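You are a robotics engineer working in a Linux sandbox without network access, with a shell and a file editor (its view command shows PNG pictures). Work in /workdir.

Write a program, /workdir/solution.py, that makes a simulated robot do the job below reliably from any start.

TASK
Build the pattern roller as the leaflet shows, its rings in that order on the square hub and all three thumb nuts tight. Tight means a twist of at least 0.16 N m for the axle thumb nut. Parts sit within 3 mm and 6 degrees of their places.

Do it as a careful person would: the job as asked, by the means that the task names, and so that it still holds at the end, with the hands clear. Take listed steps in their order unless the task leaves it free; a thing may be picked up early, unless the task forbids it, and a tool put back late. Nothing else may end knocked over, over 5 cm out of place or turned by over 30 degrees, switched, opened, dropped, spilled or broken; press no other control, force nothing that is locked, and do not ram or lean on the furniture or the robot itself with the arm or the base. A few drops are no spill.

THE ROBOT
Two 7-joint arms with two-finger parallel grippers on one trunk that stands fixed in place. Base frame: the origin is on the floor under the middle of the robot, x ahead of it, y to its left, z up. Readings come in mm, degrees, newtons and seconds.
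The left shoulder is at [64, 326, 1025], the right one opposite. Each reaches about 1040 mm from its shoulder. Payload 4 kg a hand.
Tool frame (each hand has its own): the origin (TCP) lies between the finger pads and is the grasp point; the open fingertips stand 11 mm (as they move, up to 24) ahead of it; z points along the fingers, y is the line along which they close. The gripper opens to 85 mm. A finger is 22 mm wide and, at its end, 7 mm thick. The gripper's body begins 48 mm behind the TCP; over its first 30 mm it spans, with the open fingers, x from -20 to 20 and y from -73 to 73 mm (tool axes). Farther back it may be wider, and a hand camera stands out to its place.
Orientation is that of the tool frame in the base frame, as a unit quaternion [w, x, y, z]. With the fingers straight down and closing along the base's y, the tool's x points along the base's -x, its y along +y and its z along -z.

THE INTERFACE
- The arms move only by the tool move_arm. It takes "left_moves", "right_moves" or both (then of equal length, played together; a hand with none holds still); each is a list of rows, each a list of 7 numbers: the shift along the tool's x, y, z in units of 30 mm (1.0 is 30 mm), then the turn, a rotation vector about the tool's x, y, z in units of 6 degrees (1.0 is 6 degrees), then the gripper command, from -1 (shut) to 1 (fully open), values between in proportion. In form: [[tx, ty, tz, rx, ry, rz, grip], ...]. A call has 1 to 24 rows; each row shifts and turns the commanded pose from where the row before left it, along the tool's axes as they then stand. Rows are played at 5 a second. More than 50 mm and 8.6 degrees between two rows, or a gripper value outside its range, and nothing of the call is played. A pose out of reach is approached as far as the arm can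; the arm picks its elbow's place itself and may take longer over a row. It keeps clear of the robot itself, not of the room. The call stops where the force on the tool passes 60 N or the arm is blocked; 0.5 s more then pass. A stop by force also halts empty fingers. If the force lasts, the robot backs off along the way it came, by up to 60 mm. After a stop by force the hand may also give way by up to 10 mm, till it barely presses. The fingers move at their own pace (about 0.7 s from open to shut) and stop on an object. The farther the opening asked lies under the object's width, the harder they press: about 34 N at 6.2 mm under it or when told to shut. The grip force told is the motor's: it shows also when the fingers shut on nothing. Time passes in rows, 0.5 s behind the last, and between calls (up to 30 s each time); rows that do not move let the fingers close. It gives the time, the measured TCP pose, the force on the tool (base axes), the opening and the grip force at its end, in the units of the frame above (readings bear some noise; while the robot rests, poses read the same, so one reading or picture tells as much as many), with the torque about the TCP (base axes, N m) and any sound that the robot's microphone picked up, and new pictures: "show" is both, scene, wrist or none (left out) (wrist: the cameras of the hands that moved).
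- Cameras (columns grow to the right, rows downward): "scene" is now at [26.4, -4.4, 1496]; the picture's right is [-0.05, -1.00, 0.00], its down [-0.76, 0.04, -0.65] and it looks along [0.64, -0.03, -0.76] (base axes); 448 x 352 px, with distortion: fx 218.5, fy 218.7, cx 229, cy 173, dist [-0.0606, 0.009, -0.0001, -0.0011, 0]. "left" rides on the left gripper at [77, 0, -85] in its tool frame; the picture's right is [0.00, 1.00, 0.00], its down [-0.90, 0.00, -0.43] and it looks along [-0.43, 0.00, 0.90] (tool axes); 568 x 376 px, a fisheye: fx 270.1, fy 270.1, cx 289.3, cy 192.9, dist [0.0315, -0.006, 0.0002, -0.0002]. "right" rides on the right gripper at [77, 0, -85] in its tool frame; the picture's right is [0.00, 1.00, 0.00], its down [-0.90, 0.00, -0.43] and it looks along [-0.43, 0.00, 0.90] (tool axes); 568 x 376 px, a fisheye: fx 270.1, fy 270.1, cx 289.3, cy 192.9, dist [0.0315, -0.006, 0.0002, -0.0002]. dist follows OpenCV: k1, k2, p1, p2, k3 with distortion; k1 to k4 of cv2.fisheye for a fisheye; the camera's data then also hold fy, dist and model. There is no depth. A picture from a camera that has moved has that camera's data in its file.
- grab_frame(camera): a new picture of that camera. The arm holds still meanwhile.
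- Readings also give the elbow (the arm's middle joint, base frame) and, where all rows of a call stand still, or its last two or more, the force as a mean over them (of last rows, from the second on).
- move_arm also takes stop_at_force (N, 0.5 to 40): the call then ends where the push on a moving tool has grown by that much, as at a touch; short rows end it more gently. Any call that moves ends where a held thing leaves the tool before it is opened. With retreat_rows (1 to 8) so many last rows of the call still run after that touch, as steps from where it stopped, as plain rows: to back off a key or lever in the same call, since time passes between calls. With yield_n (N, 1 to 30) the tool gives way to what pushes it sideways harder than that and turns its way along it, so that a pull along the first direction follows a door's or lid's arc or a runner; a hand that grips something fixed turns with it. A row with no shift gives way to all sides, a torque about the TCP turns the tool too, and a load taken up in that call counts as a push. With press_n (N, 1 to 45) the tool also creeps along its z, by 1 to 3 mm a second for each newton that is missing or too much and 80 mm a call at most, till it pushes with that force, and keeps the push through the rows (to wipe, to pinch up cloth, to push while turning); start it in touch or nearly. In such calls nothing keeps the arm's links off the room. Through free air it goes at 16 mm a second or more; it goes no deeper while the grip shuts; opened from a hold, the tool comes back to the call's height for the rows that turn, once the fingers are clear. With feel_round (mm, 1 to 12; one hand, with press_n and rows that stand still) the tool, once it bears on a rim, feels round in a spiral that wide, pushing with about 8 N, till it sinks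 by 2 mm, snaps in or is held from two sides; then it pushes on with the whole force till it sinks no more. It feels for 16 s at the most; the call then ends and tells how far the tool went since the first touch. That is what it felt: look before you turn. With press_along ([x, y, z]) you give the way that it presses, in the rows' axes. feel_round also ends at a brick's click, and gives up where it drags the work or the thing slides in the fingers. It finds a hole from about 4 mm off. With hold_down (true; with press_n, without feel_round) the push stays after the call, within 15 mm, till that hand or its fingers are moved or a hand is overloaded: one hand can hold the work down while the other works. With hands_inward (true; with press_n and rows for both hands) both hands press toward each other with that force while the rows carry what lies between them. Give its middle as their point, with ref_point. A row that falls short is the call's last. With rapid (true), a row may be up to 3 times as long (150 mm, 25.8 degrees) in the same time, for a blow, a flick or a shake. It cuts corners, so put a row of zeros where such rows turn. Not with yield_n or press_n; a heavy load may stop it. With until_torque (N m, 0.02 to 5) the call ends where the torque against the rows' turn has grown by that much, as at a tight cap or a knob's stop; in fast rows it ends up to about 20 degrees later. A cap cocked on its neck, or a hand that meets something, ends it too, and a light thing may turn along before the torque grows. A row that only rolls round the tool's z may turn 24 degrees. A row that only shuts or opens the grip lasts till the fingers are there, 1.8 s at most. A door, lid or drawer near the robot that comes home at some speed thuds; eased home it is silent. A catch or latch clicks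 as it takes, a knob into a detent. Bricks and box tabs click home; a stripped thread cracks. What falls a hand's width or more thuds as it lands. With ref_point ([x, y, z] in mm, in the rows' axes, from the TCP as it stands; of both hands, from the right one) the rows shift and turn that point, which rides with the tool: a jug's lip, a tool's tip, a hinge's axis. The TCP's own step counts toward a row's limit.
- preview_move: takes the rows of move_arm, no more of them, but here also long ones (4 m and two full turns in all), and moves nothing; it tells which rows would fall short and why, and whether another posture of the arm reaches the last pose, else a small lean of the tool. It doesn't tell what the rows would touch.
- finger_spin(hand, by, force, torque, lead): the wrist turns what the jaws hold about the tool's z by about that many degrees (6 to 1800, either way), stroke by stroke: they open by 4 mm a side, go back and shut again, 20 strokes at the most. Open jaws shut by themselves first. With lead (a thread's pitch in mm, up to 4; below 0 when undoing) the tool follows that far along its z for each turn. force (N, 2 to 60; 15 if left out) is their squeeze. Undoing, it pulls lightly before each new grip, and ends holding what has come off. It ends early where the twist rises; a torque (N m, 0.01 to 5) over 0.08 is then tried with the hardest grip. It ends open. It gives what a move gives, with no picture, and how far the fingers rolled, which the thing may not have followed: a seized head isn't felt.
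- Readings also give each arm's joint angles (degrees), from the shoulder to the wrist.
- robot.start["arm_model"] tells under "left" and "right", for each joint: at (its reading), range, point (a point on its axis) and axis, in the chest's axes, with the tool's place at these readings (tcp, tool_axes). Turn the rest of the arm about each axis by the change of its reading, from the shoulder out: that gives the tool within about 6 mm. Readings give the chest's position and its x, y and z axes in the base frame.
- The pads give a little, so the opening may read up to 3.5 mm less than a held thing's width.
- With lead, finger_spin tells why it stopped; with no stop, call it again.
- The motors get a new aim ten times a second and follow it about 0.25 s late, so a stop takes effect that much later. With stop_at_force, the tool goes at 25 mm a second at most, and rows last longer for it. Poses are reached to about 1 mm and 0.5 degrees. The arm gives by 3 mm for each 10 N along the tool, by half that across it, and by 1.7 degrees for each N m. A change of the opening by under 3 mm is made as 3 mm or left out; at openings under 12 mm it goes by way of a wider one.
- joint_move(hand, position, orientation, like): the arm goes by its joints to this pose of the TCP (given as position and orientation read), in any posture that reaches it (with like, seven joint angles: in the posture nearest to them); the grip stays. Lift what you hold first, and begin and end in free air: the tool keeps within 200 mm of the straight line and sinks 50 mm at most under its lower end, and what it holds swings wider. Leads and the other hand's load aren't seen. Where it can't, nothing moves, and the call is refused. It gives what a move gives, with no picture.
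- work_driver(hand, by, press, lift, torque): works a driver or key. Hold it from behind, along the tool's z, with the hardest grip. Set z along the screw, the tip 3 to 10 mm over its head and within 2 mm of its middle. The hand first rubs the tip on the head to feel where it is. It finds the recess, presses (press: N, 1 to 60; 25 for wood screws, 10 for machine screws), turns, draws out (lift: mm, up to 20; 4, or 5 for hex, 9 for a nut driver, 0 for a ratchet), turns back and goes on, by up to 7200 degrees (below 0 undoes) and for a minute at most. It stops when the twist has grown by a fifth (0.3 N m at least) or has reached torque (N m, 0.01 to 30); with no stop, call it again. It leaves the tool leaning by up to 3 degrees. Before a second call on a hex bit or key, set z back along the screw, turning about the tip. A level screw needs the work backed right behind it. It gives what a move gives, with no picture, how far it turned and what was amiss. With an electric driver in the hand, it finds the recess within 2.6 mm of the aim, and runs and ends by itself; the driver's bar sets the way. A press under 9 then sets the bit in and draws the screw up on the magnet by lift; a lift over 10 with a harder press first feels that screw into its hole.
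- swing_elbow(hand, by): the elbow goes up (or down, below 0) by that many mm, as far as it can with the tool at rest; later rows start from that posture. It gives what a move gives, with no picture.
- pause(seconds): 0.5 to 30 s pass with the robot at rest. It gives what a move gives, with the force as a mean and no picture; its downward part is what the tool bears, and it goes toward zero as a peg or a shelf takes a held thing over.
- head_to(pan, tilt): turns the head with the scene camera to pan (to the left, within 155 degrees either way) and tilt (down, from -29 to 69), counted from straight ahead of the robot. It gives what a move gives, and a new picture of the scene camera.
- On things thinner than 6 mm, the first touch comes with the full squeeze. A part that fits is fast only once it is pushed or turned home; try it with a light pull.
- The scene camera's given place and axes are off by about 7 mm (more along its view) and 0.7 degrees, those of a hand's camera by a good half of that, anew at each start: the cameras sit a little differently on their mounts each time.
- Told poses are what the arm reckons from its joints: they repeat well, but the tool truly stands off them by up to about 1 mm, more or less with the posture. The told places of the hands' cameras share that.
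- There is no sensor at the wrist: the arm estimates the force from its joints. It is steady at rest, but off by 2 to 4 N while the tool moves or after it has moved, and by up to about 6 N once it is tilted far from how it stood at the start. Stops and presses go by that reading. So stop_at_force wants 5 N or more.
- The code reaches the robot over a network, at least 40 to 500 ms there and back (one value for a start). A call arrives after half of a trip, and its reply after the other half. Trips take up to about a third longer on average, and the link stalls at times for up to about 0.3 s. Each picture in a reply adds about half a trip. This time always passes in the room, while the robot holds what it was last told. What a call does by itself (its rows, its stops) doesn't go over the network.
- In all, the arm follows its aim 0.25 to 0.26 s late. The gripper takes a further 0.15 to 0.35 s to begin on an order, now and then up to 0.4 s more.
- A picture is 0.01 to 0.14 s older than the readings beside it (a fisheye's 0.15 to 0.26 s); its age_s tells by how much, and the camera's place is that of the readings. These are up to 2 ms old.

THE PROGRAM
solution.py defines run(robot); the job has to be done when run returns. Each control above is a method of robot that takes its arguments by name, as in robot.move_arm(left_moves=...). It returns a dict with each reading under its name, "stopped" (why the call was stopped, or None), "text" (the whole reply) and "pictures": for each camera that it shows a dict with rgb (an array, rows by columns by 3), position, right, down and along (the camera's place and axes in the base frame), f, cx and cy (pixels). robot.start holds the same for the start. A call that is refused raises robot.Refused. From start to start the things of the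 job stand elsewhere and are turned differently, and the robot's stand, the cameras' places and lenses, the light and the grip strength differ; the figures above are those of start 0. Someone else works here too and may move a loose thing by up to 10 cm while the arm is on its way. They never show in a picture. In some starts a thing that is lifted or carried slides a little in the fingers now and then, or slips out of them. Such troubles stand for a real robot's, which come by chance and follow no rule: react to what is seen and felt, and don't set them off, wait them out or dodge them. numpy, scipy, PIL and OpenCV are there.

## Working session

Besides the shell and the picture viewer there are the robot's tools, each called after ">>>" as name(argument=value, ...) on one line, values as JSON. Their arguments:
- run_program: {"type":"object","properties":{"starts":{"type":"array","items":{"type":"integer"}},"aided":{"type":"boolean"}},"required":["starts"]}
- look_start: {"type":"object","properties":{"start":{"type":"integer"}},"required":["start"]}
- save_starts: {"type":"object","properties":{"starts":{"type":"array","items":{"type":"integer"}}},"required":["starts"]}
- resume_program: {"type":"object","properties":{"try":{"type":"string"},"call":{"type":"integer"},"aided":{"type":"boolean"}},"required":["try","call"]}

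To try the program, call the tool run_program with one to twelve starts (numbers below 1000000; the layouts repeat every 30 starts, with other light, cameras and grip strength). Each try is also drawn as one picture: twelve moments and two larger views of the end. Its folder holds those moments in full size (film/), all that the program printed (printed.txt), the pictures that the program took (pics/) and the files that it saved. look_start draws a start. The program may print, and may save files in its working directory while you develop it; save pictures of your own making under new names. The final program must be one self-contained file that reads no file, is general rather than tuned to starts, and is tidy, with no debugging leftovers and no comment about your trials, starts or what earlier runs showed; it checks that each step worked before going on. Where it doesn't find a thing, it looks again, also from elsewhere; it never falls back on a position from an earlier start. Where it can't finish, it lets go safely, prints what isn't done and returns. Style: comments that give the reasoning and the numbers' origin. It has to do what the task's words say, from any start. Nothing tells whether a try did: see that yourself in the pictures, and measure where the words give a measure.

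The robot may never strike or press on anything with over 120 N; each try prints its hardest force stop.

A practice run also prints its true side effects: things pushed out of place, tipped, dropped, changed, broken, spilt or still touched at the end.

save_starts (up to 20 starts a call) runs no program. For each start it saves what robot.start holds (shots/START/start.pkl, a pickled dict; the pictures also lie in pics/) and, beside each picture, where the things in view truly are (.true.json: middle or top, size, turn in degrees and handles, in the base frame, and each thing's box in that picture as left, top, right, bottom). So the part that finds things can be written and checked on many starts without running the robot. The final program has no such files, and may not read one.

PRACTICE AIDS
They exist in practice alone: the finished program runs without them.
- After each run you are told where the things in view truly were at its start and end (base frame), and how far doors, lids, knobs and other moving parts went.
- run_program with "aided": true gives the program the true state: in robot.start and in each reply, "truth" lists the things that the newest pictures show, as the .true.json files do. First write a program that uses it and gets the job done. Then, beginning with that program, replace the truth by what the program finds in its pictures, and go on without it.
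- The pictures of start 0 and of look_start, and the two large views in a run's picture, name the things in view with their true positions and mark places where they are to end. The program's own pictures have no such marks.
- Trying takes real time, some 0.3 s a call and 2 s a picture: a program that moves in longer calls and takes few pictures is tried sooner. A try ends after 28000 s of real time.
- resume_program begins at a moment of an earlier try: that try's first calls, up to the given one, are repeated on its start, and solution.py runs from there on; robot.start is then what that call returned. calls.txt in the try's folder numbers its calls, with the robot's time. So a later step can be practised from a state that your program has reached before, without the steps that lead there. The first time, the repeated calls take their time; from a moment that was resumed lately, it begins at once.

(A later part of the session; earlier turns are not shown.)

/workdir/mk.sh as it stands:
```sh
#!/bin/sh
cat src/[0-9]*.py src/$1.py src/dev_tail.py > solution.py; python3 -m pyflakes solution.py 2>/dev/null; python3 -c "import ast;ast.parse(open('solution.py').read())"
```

```bash
cd /workdir && ./mk.sh t9 && python3 -c "import solution" && cp -r src src_bak4 && cat src/00_head.py src/10_geom.py src/15_parts.py src/17_hand.py
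```

```text
import re
from contextlib import suppress
from functools import cached_property, lru_cache, partial
from itertools import product

import numpy as np
import cv2
from scipy.spatial.transform import Rotation


class Trouble(Exception):
    """A step did not work out; the text tells how."""


# ---------------------------------------------------------------- poses (4 x 4, mm and degrees)

EX, EY, EZ = np.eye(3)


def turn(vector):
    """Rotation matrix of a rotation vector in degrees."""
    return cv2.Rodrigues(np.radians(np.asarray(vector, float)))[0]


def turn_vector(R):
    return np.degrees(Rotation.from_matrix(R).as_rotvec())


def pose(p=(0, 0, 0), R=np.eye(3)):
    T = np.eye(4)
    T[:3, :3], T[:3, 3] = R, p
    return T


def inv(T):
    return pose(-T[:3, 3] @ T[:3, :3], T[:3, :3].T)


def apply(T, points):
    return np.asarray(points, float) @ T[:3, :3].T + T[:3, 3]


def shift(x=0.0, y=0.0, z=0.0):
    return pose((x, y, z))


def spin(degrees, axis=EZ):
    return pose(R=turn(degrees * axis))


def norm(v):
    return float(np.linalg.norm(v))


def unit(v):
    return np.asarray(v, float) / (norm(v) + 1e-12)


def wrap(angle, period=360.0):
    return (angle + period / 2) % period - period / 2


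def heading(v):
    return float(np.degrees(np.arctan2(v[1], v[0])))


def angle_between(a, b):
    return float(np.degrees(np.arccos(np.clip(unit(a) @ unit(b), -1, 1))))


def tip_onto(a, b):
    """The smallest rotation that takes direction a to direction b."""
    axis = np.cross(a, b)
    if norm(axis) < 1e-9:
        axis = np.cross(a, EX if abs(a[0]) < 0.9 else EY)
    return turn(unit(axis) * angle_between(a, b))


def about(point, R):
    """The motion that turns things by R about a point."""
    return pose(point - R @ point, R)


# ---------------------------------------------------------------- shapes

def circle(radius, x=0.0, y=0.0, sides=40):
    a = np.arange(sides) * 2 * np.pi / sides
    return np.c_[x + radius * np.cos(a), y + radius * np.sin(a)]


def rectangle(x0, x1, y0, y1):
    return np.array([[x0, y0], [x1, y0], [x1, y1], [x0, y1]], float)


def square(side, x=0.0, y=0.0):
    return rectangle(x - side / 2, x + side / 2, y - side / 2, y + side / 2)


class Solid:
    """A convex body between a lower and an upper outline (anticlockwise), or a hole of that form."""

    def __init__(self, outline, z0, z1, upper=None, place=np.eye(4), hole=False):
        upper = outline if upper is None else upper
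        self.form, self.place, n = (outline, z0, z1, upper), place, len(outline)
        self.lo = apply(place, np.c_[outline, np.full(n, z0)])
        self.hi = apply(place, np.c_[upper, np.full(n, z1)])
        self.hole = hole
        sides = np.cross(np.roll(self.lo, -1, 0) - self.lo, self.hi - self.lo)
        sides /= np.linalg.norm(sides, axis=1, keepdims=True)
        self.normals = np.vstack([sides, -place[:3, 2], place[:3, 2]])
        self.offsets = np.sum(self.normals * np.vstack([self.lo, self.lo[0], self.hi[0]]), 1)
        self.corners = np.vstack([self.lo, self.hi])
        self.middle = self.corners.mean(0)

    def moved(self, motion):
        return Solid(*self.form, motion @ self.place)

    @cached_property
    def skin(self):
        """Points all over the surface, in cells of 5 mm: too close for a finger to fit between them."""
        def filled(a, b):
            return np.linspace(a, b, int(np.linalg.norm(b - a, axis=-1).max() / 4) + 2)
        rims = np.array([self.lo, self.hi])
        lo, hi = filled(rims, np.roll(rims, -1, 1)).swapaxes(0, 1).reshape(2, -1, 3)
        points = np.vstack([self.lo, self.hi] + [filled(a, b).reshape(-1, 3) for a, b in
                                                 ((lo, hi), (lo, lo.mean(0)), (hi, hi.mean(0)))])
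        return points[np.unique(np.floor(points / 5), axis=0, return_index=True)[1]]

    def edges(self):
        """Each edge as start, end and the normals of the two faces that meet in it."""
        n = len(self.lo)
        for i in range(n):
            j = (i + 1) % n
            side = self.normals[i]
            if self.hole:
                yield self.lo[i], self.lo[j], self.normals[n], self.normals[n]
                yield self.hi[i], self.hi[j], self.normals[n + 1], self.normals[n + 1]
            else:
                yield self.lo[i], self.lo[j], self.normals[n], side
                yield self.hi[i], self.hi[j], self.normals[n + 1], side
                yield self.lo[j], self.hi[j], side, self.normals[j]

    def distance(self, points):
        """Signed distance to the surface; near corners it errs on the small, safe side."""
        return (points @ self.normals.T - self.offsets).max(-1)

    def hides(self, eye, points, margin):
        """Which points this body, grown by the margin, covers as seen from the eye."""
        room = self.offsets + margin - self.normals @ eye
        rate = (points - eye) @ self.normals.T
        t = room / np.where(np.abs(rate) < 1e-9, 1e-9, rate)
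        enter = np.where(rate <= -1e-9, t, 0.0).max(1)
        leave = np.where(rate > -1e-9, t, 1.0).min(1)
        return enter < np.minimum(leave, 1.0)

    def passes(self, eye, points, margin):
        """Which points the eye sees clean through this hole, narrowed by the margin."""
        through = np.full(len(points), margin > 0)
        for normal, offset in zip(self.normals[-2:], self.offsets[-2:]):
            t = (offset - normal @ eye) / ((points - eye) @ normal + 1e-9)
            through &= ((eye + t[:, None] * (points - eye)) @ self.normals[:-2].T < self.offsets[:-2] - margin).all(1)
        return through


class Shape:
    """Solids and holes, with points along all edges that a picture could show."""

    def __init__(self, *solids, spacing=1.2):
        self.solids, self.holes = [s for s in solids if not s.hole], [s for s in solids if s.hole]
        rows = []
        for number, solid in enumerate(solids):
            for a, b, n1, n2 in solid.edges():
                count = max(1, int(norm(b - a) / spacing))
                for t in (np.arange(count) + 0.5) / count:
                    rows.append(np.r_[a + t * (b - a), unit(b - a), n1, n2, solid.hole, number])
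        rows = np.array(rows).reshape(-1, 14)
        # Edges that touch or lie inside another solid are not on the surface's outline.
        for number, solid in enumerate(solids):
            if not solid.hole:
                buried = solid.distance(rows[:, :3] + 0.3 * (rows[:, 6:9] + rows[:, 9:12])) < -0.05
                rows = rows[~buried | (rows[:, 13] == number) | (rows[:, 12] > 0)]
        self.points, self.tangents, self.n1, self.n2 = np.split(rows[:, :12], 4, axis=1)
        self.on_hole, self.owner = rows[:, 12] > 0, rows[:, 13].astype(int)
        self.crease = self.on_hole | (np.sum(self.n1 * self.n2, 1) < 0.7)
        self.corners = np.vstack([solid.corners for solid in self.solids])
        self.known = {}
        self.middle = (self.corners.min(0) + self.corners.max(0)) / 2
        self.radius = np.linalg.norm(self.corners - self.middle, axis=1).max()

    @cached_property
    def skin(self):
        return np.vstack([solid.skin for solid in self.solids])

    @cached_property
    def core(self):
        """Points well within the material, where a picture has the part's own colour."""
        points = np.vstack([s.middle + 0.8 * (s.skin - s.middle) for s in self.solids])
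        for hole in self.holes:
            points = points[hole.distance(points) > 1]
        return points[::max(1, len(points) // 80)]

    def distance(self, points):
        return np.min([s.distance(points) for s in self.solids], 0)

    def hides(self, eye, points, margin):
        hidden = np.zeros(len(points), bool)
        for solid in self.solids:
            hidden |= solid.hides(eye, points, margin)
        for hole in self.holes:
            hidden &= ~hole.passes(eye, points, margin)
        return hidden

    def seen(self, eye):
        """Numbers of the edge points that show from the eye: outlines and creases, unless covered."""
        view = eye - self.points
        front1, front2 = np.sum(view * self.n1, 1) > 0, np.sum(view * self.n2, 1) > 0
        index = np.flatnonzero((front1 != front2) | (front1 & self.crease))
        return index[~self.hides(eye, self.points[index], -0.25)]

    def seen_from(self, eye):
        """Some 50 of the points that show, for a rough search; eyes within about 10 degrees share one answer."""
        key = tuple(np.round(unit(eye - self.middle) * 5))
            index = self.seen(self.middle + 300 * unit(key))
            self.known[key] = index[::max(1, len(index) // 50)]


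# ---------------------------------------------------------------- the kit

TABLE, BOARD = 740.0, 748.0
BOARD_SIZE = np.array([280.0, 260.0])
TIE, RING_AXLE, FOAM_AXLE = (0.0, 0.0), (65.0, 29.0), (65.0, -29.0)
POSTS = (TIE, RING_AXLE, FOAM_AXLE)


def rod(radius, z0, z1, x=0.0, y=0.0, upper=None, **options):
    sides = 40 if radius > 10 else 20
    top = None if upper is None else circle(upper, x, y, sides)
    return Solid(circle(radius, x, y, sides), z0, z1, top, **options)


def base_outline():
    round_all = np.vstack([circle(23.9, *post) for post in POSTS]).astype(np.float32)
    return cv2.convexHull(round_all, clockwise=False)[:, 0].astype(float)


ALONG_HANDLE = pose((0, 0, 15), turn(90 * EY))
SHAPES = {
    "board": Shape(Solid(square(1) * BOARD_SIZE, 0, BOARD - TABLE), spacing=6),
    "frame": Shape(Solid(base_outline(), 0, 5), Solid(square(11.6), 5, 102), rod(4.9, 5, 104, *RING_AXLE),
                   rod(4.9, 5, 104, *FOAM_AXLE), *[rod(3.95, 102, 126.5, *post) for post in POSTS]),
    "sleeve": Shape(rod(13, 0, 35), rod(8.6, 0, 35, hole=True)),
    "bush": Shape(rod(14, 0, 8), rod(8.9, 8, 21), rod(5.2, 0, 21, hole=True)),
    "hub": Shape(rod(19, 0, 4), Solid(square(20), 4, 100), rod(5.3, 0, 100, hole=True)),
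    "leaf": Shape(rod(28.5, 0, 24), Solid(square(20.6), 0, 24, hole=True)),
    "flower": Shape(rod(28.5, 0, 28), Solid(square(20.6), 0, 28, hole=True)),
    "spacer": Shape(rod(22, 0, 8), Solid(square(20.6), 0, 8, hole=True)),
    "foam": Shape(rod(24, 0, 3.5, upper=27.5), rod(27.5, 3.5, 80.5), rod(27.5, 80.5, 84, upper=24),
                  rod(9.1, 0, 84, hole=True)),
    "handle": Shape(Solid(square(26), 0, 30), Solid(square(12.6), 0, 30, hole=True),
                    rod(4, 13, 33, place=ALONG_HANDLE), rod(11, 33, 45, upper=14.5, place=ALONG_HANDLE),
                    rod(14.5, 45, 108, place=ALONG_HANDLE), rod(14.5, 108, 118, upper=10.5, place=ALONG_HANDLE)),
    "plate": Shape(Solid(rectangle(51, 79, -44, 44), 0, 6), Solid(rectangle(-14, 51, -14, 14), 0, 6),
                   *[rod(4.7, 0, 6, *post, hole=True) for post in POSTS]),
    "nut": Shape(rod(9, 0, 4.5), rod(13.6, 4.5, 14), rod(4.05, 0, 14, hole=True)),
}
# What is fixed on the left and the right board: two pegs and a cup; two pegs and two rails.
FIXTURES = (Shape(rod(7.5, 8, 21, 96, 88.5), rod(4.5, 8, 21, 100, 5), rod(12.5, 8, 23, -95, -85)),
            Shape(rod(7.2, 8, 21, -40, 95), rod(7.2, 8, 21, -40, 30), Solid(rectangle(25, 37, 34, 86), 8, 16),
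                  Solid(rectangle(96, 108, 7, 113), 8, 16)))


class Kind:
    """What is known of one kind of part. Its own z is the axis of its bore, with z = 0 at its foot.

    tints: the ranges of its colour against the table's, see tints().
    tilts: how far its axis may be from upright where it lies; about 90 is on its side.
    fold: how many turns about the axis look alike (0 for round). flips: it is the same upside down.
    """

    def __init__(self, name, count, tints, tilts, fold=0, flips=True, shape=None):
        self.name, self.count, self.tilts, self.fold, self.flips = name, count, tilts, fold, flips
        self.low, self.high = np.array(tints, float).T
        self.shape = shape or SHAPES[name]
        self.height = self.shape.corners[:, 2].max()


ANY, GREY = (-3, 3), ((-0.1, 0.2), (-0.14, 0.14))
KINDS = {kind.name: kind for kind in (
    Kind("frame", 1, ((0.35, 3), (-0.45, 0.08), ANY), (0,), 1, False),
    Kind("foam", 1, ((-0.02, 0.29), (-1.2, -0.16), (-0.3, 3)), (0, 14, 90)),
    Kind("leaf", 2, ((-3, -0.22), (-3, -0.15), ANY), (0, 15, 90), 4),
    Kind("flower", 1, ((0.4, 3), (0.04, 3), ANY), (0, 15, 90), 4),
    Kind("sleeve", 2, ((-3, 0.0), (0.12, 3), ANY), (0, 22, 90)),
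    Kind("plate", 1, ((0.35, 3), (-0.45, 0.08), ANY), (0,), 1),
    Kind("handle", 1, ((0.28, 0.8), (-1.5, -0.33), ANY), (0, 90), 1),
    Kind("nut", 3, ((0.05, 0.55), (-3, -0.28), ANY), (0, 25, 47, 90, 160), 0, False),
    Kind("spacer", 2, (*GREY, (-3, -0.15)), (0, 18), 4),
    Kind("bush", 2, (*GREY, (0.08, 3)), (0, 27, 111, 180), 0, False),
    Kind("hub", 1, ((0.03, 0.24), (-0.2, 0.14), (-3, 0.25)), (0, 95), 4, False))}


@lru_cache(None)
def squeezed_foam(gap):
    """The foam between fingers that close along its x: it turns oval over all its length."""
    narrow, shape = [gap / 55, 1], SHAPES["foam"]
    solids = [Solid(s.form[0] * narrow, *s.form[1:3], s.form[3] * narrow, hole=s.hole)
              for s in shape.solids + shape.holes]
    return Kind("foam", 1, (ANY,) * 3, (0,), shape=Shape(*solids))


# ---------------------------------------------------------------- the hand

CAMERA = pose((77, 0, -85), np.array([[0, 1, 0], [-0.90259, 0, -0.43051], [-0.43051, 0, 0.90259]]).T)
WRIST = 309.5


def tip_ahead(gap):
    """How far the fingertips stand ahead of the TCP: they swing on links of 57.5 mm (11 mm open, 24 shut)."""
    return np.sqrt(57.5 ** 2 - (gap / 2 - 5.7) ** 2) - 33.0


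def leaning(azimuth, lean):
    """Tool axes with the fingers leaning out from straight down toward the azimuth, camera on top."""
    return turn(azimuth * EZ) @ turn(-lean * EY) @ np.diag([1.0, -1.0, -1.0])


@lru_cache(None)
def hand_solids(gap):
    """The hand in the tool frame: two pads first, then the fingers' links, then all behind the palm."""
    half, tip = gap / 2, tip_ahead(gap)
    links = [(11, tip - 37.5, (half, half + 7.5), tip, (half, half + 7.5)),
             (11, tip - 37.5, (half + 3, half + 18), tip - 8, (half + 3, half + 12)),
             (13.5, tip - 58, (half + 1, half + 32), tip - 34, (half + 1, half + 23)),
             (19.5, -80, (6, 20), tip - 40, (half + 1, half + 13)),
             (14, -92, (25, 71 - 0.15 * half), tip - 52, (half + 15, half + 33))]
    solids = [Solid(rectangle(-x, x, *back), z0, z1, rectangle(-x, x, *front), spin(side))
              for x, z0, back, z1, front in links for side in (0, 180)]
    palm = Solid(rectangle(-22, 22, -38, 38), -90, -50, rectangle(-16, 16, -24, 24))
    return solids + [palm, Solid(circle(39, sides=12), -140, -88), Solid(circle(46, sides=12), -340, -140),
                     Solid(rectangle(-58, -30, -21, 21), -123, -83), Solid(square(30), -29, 0, place=CAMERA),
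                     Solid(rectangle(30, 72, -46, 46), -165, -140)]
```

```bash
cd /workdir && sed -n 262,301p src/40_job.py; sed -n 1,16p src/42_build.py; cat src/30_arm.py src/36_steps.py
```

```text
        grid = range(520, 760, 15), range(-420, 421, 15)
        for R, (places, costs) in zip(turns, self.bench.resting_places(part, turns, *grid, kind.shape.corners, 60)):
            middles = places[:, :3] @ np.r_[kind.shape.middle, 1]
            costs += (np.hypot(middles[:, 0] - 590, middles[:, 1] - 190 * np.sign(part.middle[1])) / 200) ** 2
            if abs(R[2, 2]) < 0.8:
                # To stand it up, the hand comes with its camera toward the part's top and leans back.
                tools, strains = places.copy(), []
                for end in ends:
                    tools[:, :3, :3], tools[:, :3, 3] = leaning(heading(R @ end @ like[2, :3]), -30), middles
                    strains += [arm.strain(tools) for arm in self.arms]
                costs += 2 + 2 * (abs(part.pose[2, 2]) < 0.8) + np.min(strains, 0)
            elif kind.fold == 1:
                costs += (angle_between(R[:, 0], like[:3, 0]) / 60) ** 2
            goals += [(places[k], costs[k]) for k in np.argsort(costs)[:7:3] if np.isfinite(costs[k])]
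        # A standing bush can be laid down toward any side.
        spins = range(0, 360, 30) if kind.name == "bush" and abs(part.pose[2, 2]) > 0.97 else [0]
        return [(place @ spin(angle), cost) for place, cost in goals for angle in spins]

    def fetch(self, parts, goals, fitting):
        """Takes the handiest of these parts, by way of setting it down elsewhere if that is much easier."""
        def planned(part, places, fitting):
            plan = best_plan(self.bench, self.arms, part, places, fitting)
            # A nut's tilt doesn't show in the fingers, so one that leans is better laid on level ground first.
            if fitting and part.kind.name == "nut" and (part.pose[2, 2] < 0.97 or at_edge(part, self.bench.boards)):
                plan.cost += 10
            return plan

        part = min(parts, key=lambda part: (planned(part, goals, fitting).cost, part.middle[0]))
        for _ in range(10):
            plan = direct = planned(part, goals, fitting)
            if direct.cost > 4:
                plan = min(direct, planned(part, self.spare_places(part, goals[0][0]), False),
                           key=lambda plan: plan.cost + 4 * (plan is not direct))
            if not plan.arm:
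                raise Trouble(f"there is no room to grip the {part.kind.name}")
            if self.take(part, plan):
                if plan is direct:
                    return plan
                self.set_down(plan.arm, plan.goal)
        raise Trouble(f"no grip suits the {part.kind.name}")


# ---------------------------------------------------------------- building

# With its axles this far to the left of straight ahead, the frame turns its handle toward the right arm.
FRAME_HEADING = 60
# On the frame: the hand that steadies it lies low along the handle, 40 mm clear of the one that turns the nuts.
STEADYING = shift(-90, 0, 55) @ pose(R=leaning(0, 64)) @ shift(z=-6)
TRIES = 7
TWIST = 0.25
# Where to try next (mm) when a part has landed on a rim instead of going over it: two rings of six and twelve.
PECKS = np.vstack([[0, 0], circle(0.9, sides=6), circle(1.8, sides=12)])


def turning_grip(arm, frame, post, height):
    """The upright hand round a nut whose foot is at this height, the fingertips 2.5 mm short of that foot."""


# ---------------------------------------------------------------- the arms

# Elbow up and wrist joints in mid-range, with the hand leaning out and its camera on top.
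POSTURE = [0, 30, -10, 100, 10, 25, 0]
# Whatever travels stays above this height: the frame's threads, the tallest things there, end at 867.
CLEAR = 882.0


def camera_at(place, azimuth, lean):
    """The tool's pose that puts its camera at this place."""
    return pose(place, leaning(azimuth, lean) @ CAMERA[:3, :3]) @ inv(CAMERA)


def at_height(tool, z):
    return shift(z=z - tool[2, 3]) @ tool


class Arm:
    """One arm. Each move counts from the last reading, so errors do not add up."""

    def __init__(self, robot, name):
        self.robot, self.name = robot, name
        self.side = 1 if name == "left" else -1
        self.shoulder = np.array([64.0, 326.0 * self.side, 1025.0])
        self.home = camera_at((570, 330 * self.side, 1080), 0, 30)
        self.mount, self.white = np.eye(4), None
        self.opening = 85.0
        self.load, self.in_hand, self.held_gap = None, np.eye(4), 0.0
        self.read(robot.start)

    def read(self, reply):
        w, x, y, z = reply[self.name + "_orientation"]
        self.pose = pose(reply[self.name + "_position"], Rotation.from_quat([x, y, z, w]).as_matrix())
        self.force = np.array(reply[self.name + "_ft_force"], float)
        self.torque = np.array(reply[self.name + "_ft_torque"], float)
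        self.gap, self.squeeze = reply[self.name + "_finger_gap"], reply[self.name + "_grip_force"]
        self.joints = np.array(reply[self.name + "_joint angles"], float)
        self.reply = reply

    def rows_through(self, poses, step, swing_step):
        """The rows that lead through the poses, and for each row the number of the pose that it heads for."""
        rows, aims, here = [], [], self.pose
        for number, there in enumerate(poses):
            travel = there[:3, 3] - here[:3, 3]
            swing = turn_vector(here[:3, :3].T @ there[:3, :3])
            count = max(1, int(np.ceil(max(norm(travel) / step, norm(swing) / swing_step) - 1e-6)))
            for k in range(count):
                axes = here[:3, :3] @ turn(swing * k / count)
                rows.append([*(travel @ axes / count / 30), *(swing / count / 6), self.opening / 42.5 - 1])
                aims.append(number)
            here = there
        return np.array(rows).tolist(), aims

    def can(self, *poses):
        """Whether the arm gets through these poses without changing its posture."""
        rows, _ = self.rows_through(poses, 400.0, 60.0)
        return "fall short" not in self.robot.preview_move(**{self.name + "_moves": rows})["text"]

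    def move(self, *poses, step=40.0, picture=False, pardons=8, **options):
        """Goes through the poses in straight lines; tells whether it did so without a stop."""
        # The fisheye's picture is a quarter of a second old, so the hand first rests for two rows.
        rows, aims = self.rows_through(poses + poses[-1:] * 2 * picture, step, 8.0)
        for first in range(0, len(rows), 24):
            show = {"show": "wrist"} if picture and first + 24 >= len(rows) else {}
            self.read(self.robot.move_arm(**{self.name + "_moves": rows[first:first + 24]}, **show, **options))
            stop = self.reply["stopped"] or ""
            # The foam yields so easily that the pads often feel it gone while they still have it.
            if "left the tool" in stop and self.holds_foam and pardons:
                row = re.search(r"row (\d+)", stop)
                aim = min(aims[first + int(row[1]) - 1 if row else first], len(poses) - 1)
                return self.move(*poses[aim:], step=step, picture=picture, pardons=pardons - 1, **options)
            if stop:
                return False
        return True

    def feel(self, *poses, force):
        """Goes through the poses until it meets this force; tells whether it came to their end without."""
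        if not self.move(*poses, stop_at_force=force):
            return False
        # Where something has held the hand up with less, the commanded pose has run ahead, and is taken back.
        if norm((poses[-1] - self.pose)[:3, 3]) > 2.5:
            reached, self.pose = self.pose, poses[-1]
            self.move(reached)
        return True

    def go(self, *poses, **options):
        """A move through free air, which must arrive."""
        if not self.move(*poses, **options):
            raise Trouble(f"the {self.name} arm was stopped: {self.reply['stopped']}")
        error = inv(poses[-1]) @ self.pose
        if norm(error[:3, 3]) > 5 or norm(turn_vector(error[:3, :3])) > 3:
            raise Trouble(f"the {self.name} arm fell short")

    def jump(self, goal):
        """Goes by the joints, which unwinds the wrist. Where that is too much at once, it goes part of the way first."""
        x, y, z, w = Rotation.from_matrix(goal[:3, :3]).as_quat().tolist()
        for share in (1, 0.5, 1, 0.25, 0.5, 1):
            like = self.joints + share * (POSTURE - self.joints)
            try:
                self.read(self.robot.joint_move(hand=self.name, position=goal[:3, 3].tolist(),
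                                                orientation=[w, x, y, z], like=like.tolist()))
            except self.robot.Refused:
                print('refused',share,self.joints)
                continue
            if share == 1:
                break
        if norm(self.pose[:3, 3] - goal[:3, 3]) > 30:
            raise Trouble(f"the {self.name} arm finds no way")

    def open_to(self, opening, rows=1):
        self.opening = float(np.clip(opening, 0, 85))
        self.move(*[self.pose] * rows)

    @property
    def holds_foam(self):
        return bool(self.load) and self.load.kind.name == "foam"

    def holds(self):
        """Fingers that lose a hard part close further. Whether they have the foam, only a picture tells."""
        return self.holds_foam or self.gap > self.held_gap - 3

    def check_load(self):
        if not self.holds():
            raise Trouble(f"the {self.load.kind.name} has slipped out of the fingers")

    def view(self):
        reply = self.reply if self.name in self.reply.get("pictures", {}) else self.robot.grab_frame(camera=self.name)
        view = View(reply["pictures"][self.name], self.gap, self.mount)
        view.white = self.white
        return view

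    def level(self, *poses):
        """The height of the TCP at which hand and load stay above CLEAR while they turn through these poses."""
        points = [solid.corners for solid in hand_solids(0)]
        if self.load:
            points.append(apply(self.in_hand, self.load.kind.shape.corners))
        turns = [a[:3, :3] @ turn(k / 6 * turn_vector(a[:3, :3].T @ b[:3, :3]))
                 for a, b in zip(poses, poses[1:]) for k in range(7)]
        return CLEAR - min((np.vstack(points) @ R[2]).min() for R in turns)

    def rise(self):
        level = self.level(self.pose, self.pose)
        if self.pose[2, 3] < level - 3:
            self.go(at_height(self.pose, level))

    def low_route(self, goal, tops):
        """A way to the goal that keeps hand and load just above what stands there: what slips then falls least."""
        start, points = self.pose, np.vstack([solid.skin[::3] for solid in hand_solids(round(self.gap))[:14]])
        points = np.vstack([points, apply(self.in_hand, self.load.kind.shape.skin)])
        travel, swing = (goal - start)[:3, 3] * [1, 1, 0], turn_vector(start[:3, :3].T @ goal[:3, :3])
        count = int(max(norm(travel) / 25, norm(swing) / 6)) + 1
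        route = [pose(start[:3, 3] + k * travel, start[:3, :3] @ turn(k * swing)) for k in np.linspace(0, 1, count + 1)]
        lifts = [(lookup(tops, at) + 14 - at[:, 2]).max() for at in (apply(tool, points) for tool in route)]
        # Each place is passed at the height that its neighbours need too, and a climb is never undone.
        lifts = np.maximum.accumulate([max(0, *lifts[max(k - 1, 0):k + 2]) for k in range(count + 1)])
        return [shift(z=lift) @ tool for lift, tool in zip(lifts, route)]

    def travel(self, goal, then=(), tops=None, **options):
        """Up, across and down to the goal, in a posture from which the poses after it can be reached too."""
        for attempt in range(3):
            via = [self.home] if attempt == 1 else []
            level = self.level(self.pose, *via, goal)
            route = [at_height(p, max(level, p[2, 3])) for p in (self.pose, *via, goal)]
            if attempt == 0 and tops is not None:
                route = [at_height(p, min(p[2, 3], route[-1][2, 3])) for p in self.low_route(goal, tops)]
            if self.can(*route[:-1:len(route) // 12 + 1], route[-1], goal, *then):
                return self.go(*route, goal, **options)
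            if attempt == 1:
                self.park()
                self.jump(pose(self.home[:3, 3] + 60 * EZ, goal[:3, :3]))
        raise Trouble(f"the {self.name} arm can't reach there")

    def park(self):
        """Goes home, out of the other arm's way, and unwinds the wrist if it has wound up."""
        self.rise()
        home = at_height(self.home, max(self.home[2, 3], self.level(self.pose, self.home)))
        if not self.can(home):
            self.move(pose(home[:3, 3] + 60 * EZ, self.pose[:3, :3]))
        elif self.move(home) and np.abs(self.joints[[4, 6]]).max() < 75:
            return
        self.jump(home)

    def strain(self, tools):
        """How awkward tool poses are for this arm; infinite where it can't hold them, there or at CLEAR above."""
        tcp, along = tools[..., :3, 3], tools[..., :3, 2]
        wrist = tcp - WRIST * along - self.shoulder
        flat = np.linalg.norm(wrist[..., :2], axis=-1)
        near, far = np.hypot(flat, wrist[..., 2]), np.hypot(flat, wrist[..., 2] + CLEAR + 25 - tcp[..., 2])
        # The hand's roll from the pose with the camera on the far side; the last joint gives 175 degrees.
        side, out = tools[..., :2, 1], tcp[..., :2] - self.shoulder[:2]
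        roll = np.abs(wrap(np.degrees(np.arctan2(side[..., 1], side[..., 0]) - np.arctan2(out[..., 1], out[..., 0])) + 90))
        cost = (roll / 100) ** 2 + (np.maximum(far - 650, 0) / 60) ** 2 + (np.maximum(380 - near, 0) / 80) ** 2
        # The other arm waits 330 mm out on its side. Stretched, an arm measures 733 mm to the wrist; folded, 245.
        across = -self.side * tcp[..., 1]
        possible = (far < 712) & (near > 300) & (roll < 140) & (along[..., 2] < -0.3) & (across < 170)
        return np.where(possible, cost + (np.maximum(across - 60, 0) / 80) ** 2, np.inf)


# ---------------------------------------------------------------- the leaflet's steps

THREAD_TOP = 127.0
# A nut that is set on its thread catches there, six turns of 1.25 mm above the plate.
NUT_CAUGHT, NUT_HOME, PITCH = 118.5, 111.0, 1.25


class Step:
    """One part on one post. seat is the height of its lower face on the frame when it is home.

    gates are the heights at which that face has to find its way over something: the thread's tip,
    the shoulder below it, the hub's top, a bush's neck or a neighbour. push (N) is what it may take on the
    way: the force reading wanders by 4 N, and the foam rubs on the bushes' necks.
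    """

    def __init__(self, name, post, seat, gates, upside_down=False, push=7):
        self.kind, self.post, self.seat, self.upside_down = KINDS[name], post, seat, upside_down
        self.gates, self.push = (THREAD_TOP, *gates), push

    def __str__(self):
        return f"{self.kind.name} on the {('tie post', 'ring axle', 'foam axle')[POSTS.index(self.post)]} at {self.seat} mm"

    def seats(self):
        """All poses on the frame that count as home. Square parts keep square with the frame."""
        kind = self.kind
        over = shift(z=kind.height) @ spin(180, EX)
        ends = [np.eye(4), over] if kind.flips else [over] if self.upside_down else [np.eye(4)]
        yaws = {"handle": [180], "plate": [0]}.get(kind.name, SQUARELY if kind.fold else ALL_ROUND)
        return [shift(*self.post, self.seat) @ spin(yaw) @ end for yaw in yaws for end in ends]


STEPS = (
    Step("sleeve", TIE, 5, [102]), Step("bush", FOAM_AXLE, 5, [104]), Step("hub", RING_AXLE, 5, [104]),
    Step("leaf", RING_AXLE, 9, [105]), Step("spacer", RING_AXLE, 33, [105]), Step("flower", RING_AXLE, 41, [105]),
    Step("spacer", RING_AXLE, 69, [105]), Step("leaf", RING_AXLE, 77, [105]),
    Step("foam", FOAM_AXLE, 13, [101, 26], push=14), Step("bush", FOAM_AXLE, 84, [104, 97], upside_down=True, push=10),
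    Step("handle", TIE, 40, [102]), Step("sleeve", TIE, 70, [102]), Step("plate", TIE, 105, []),
    *[Step("nut", post, NUT_CAUGHT, []) for post in (FOAM_AXLE, RING_AXLE, TIE)])
```

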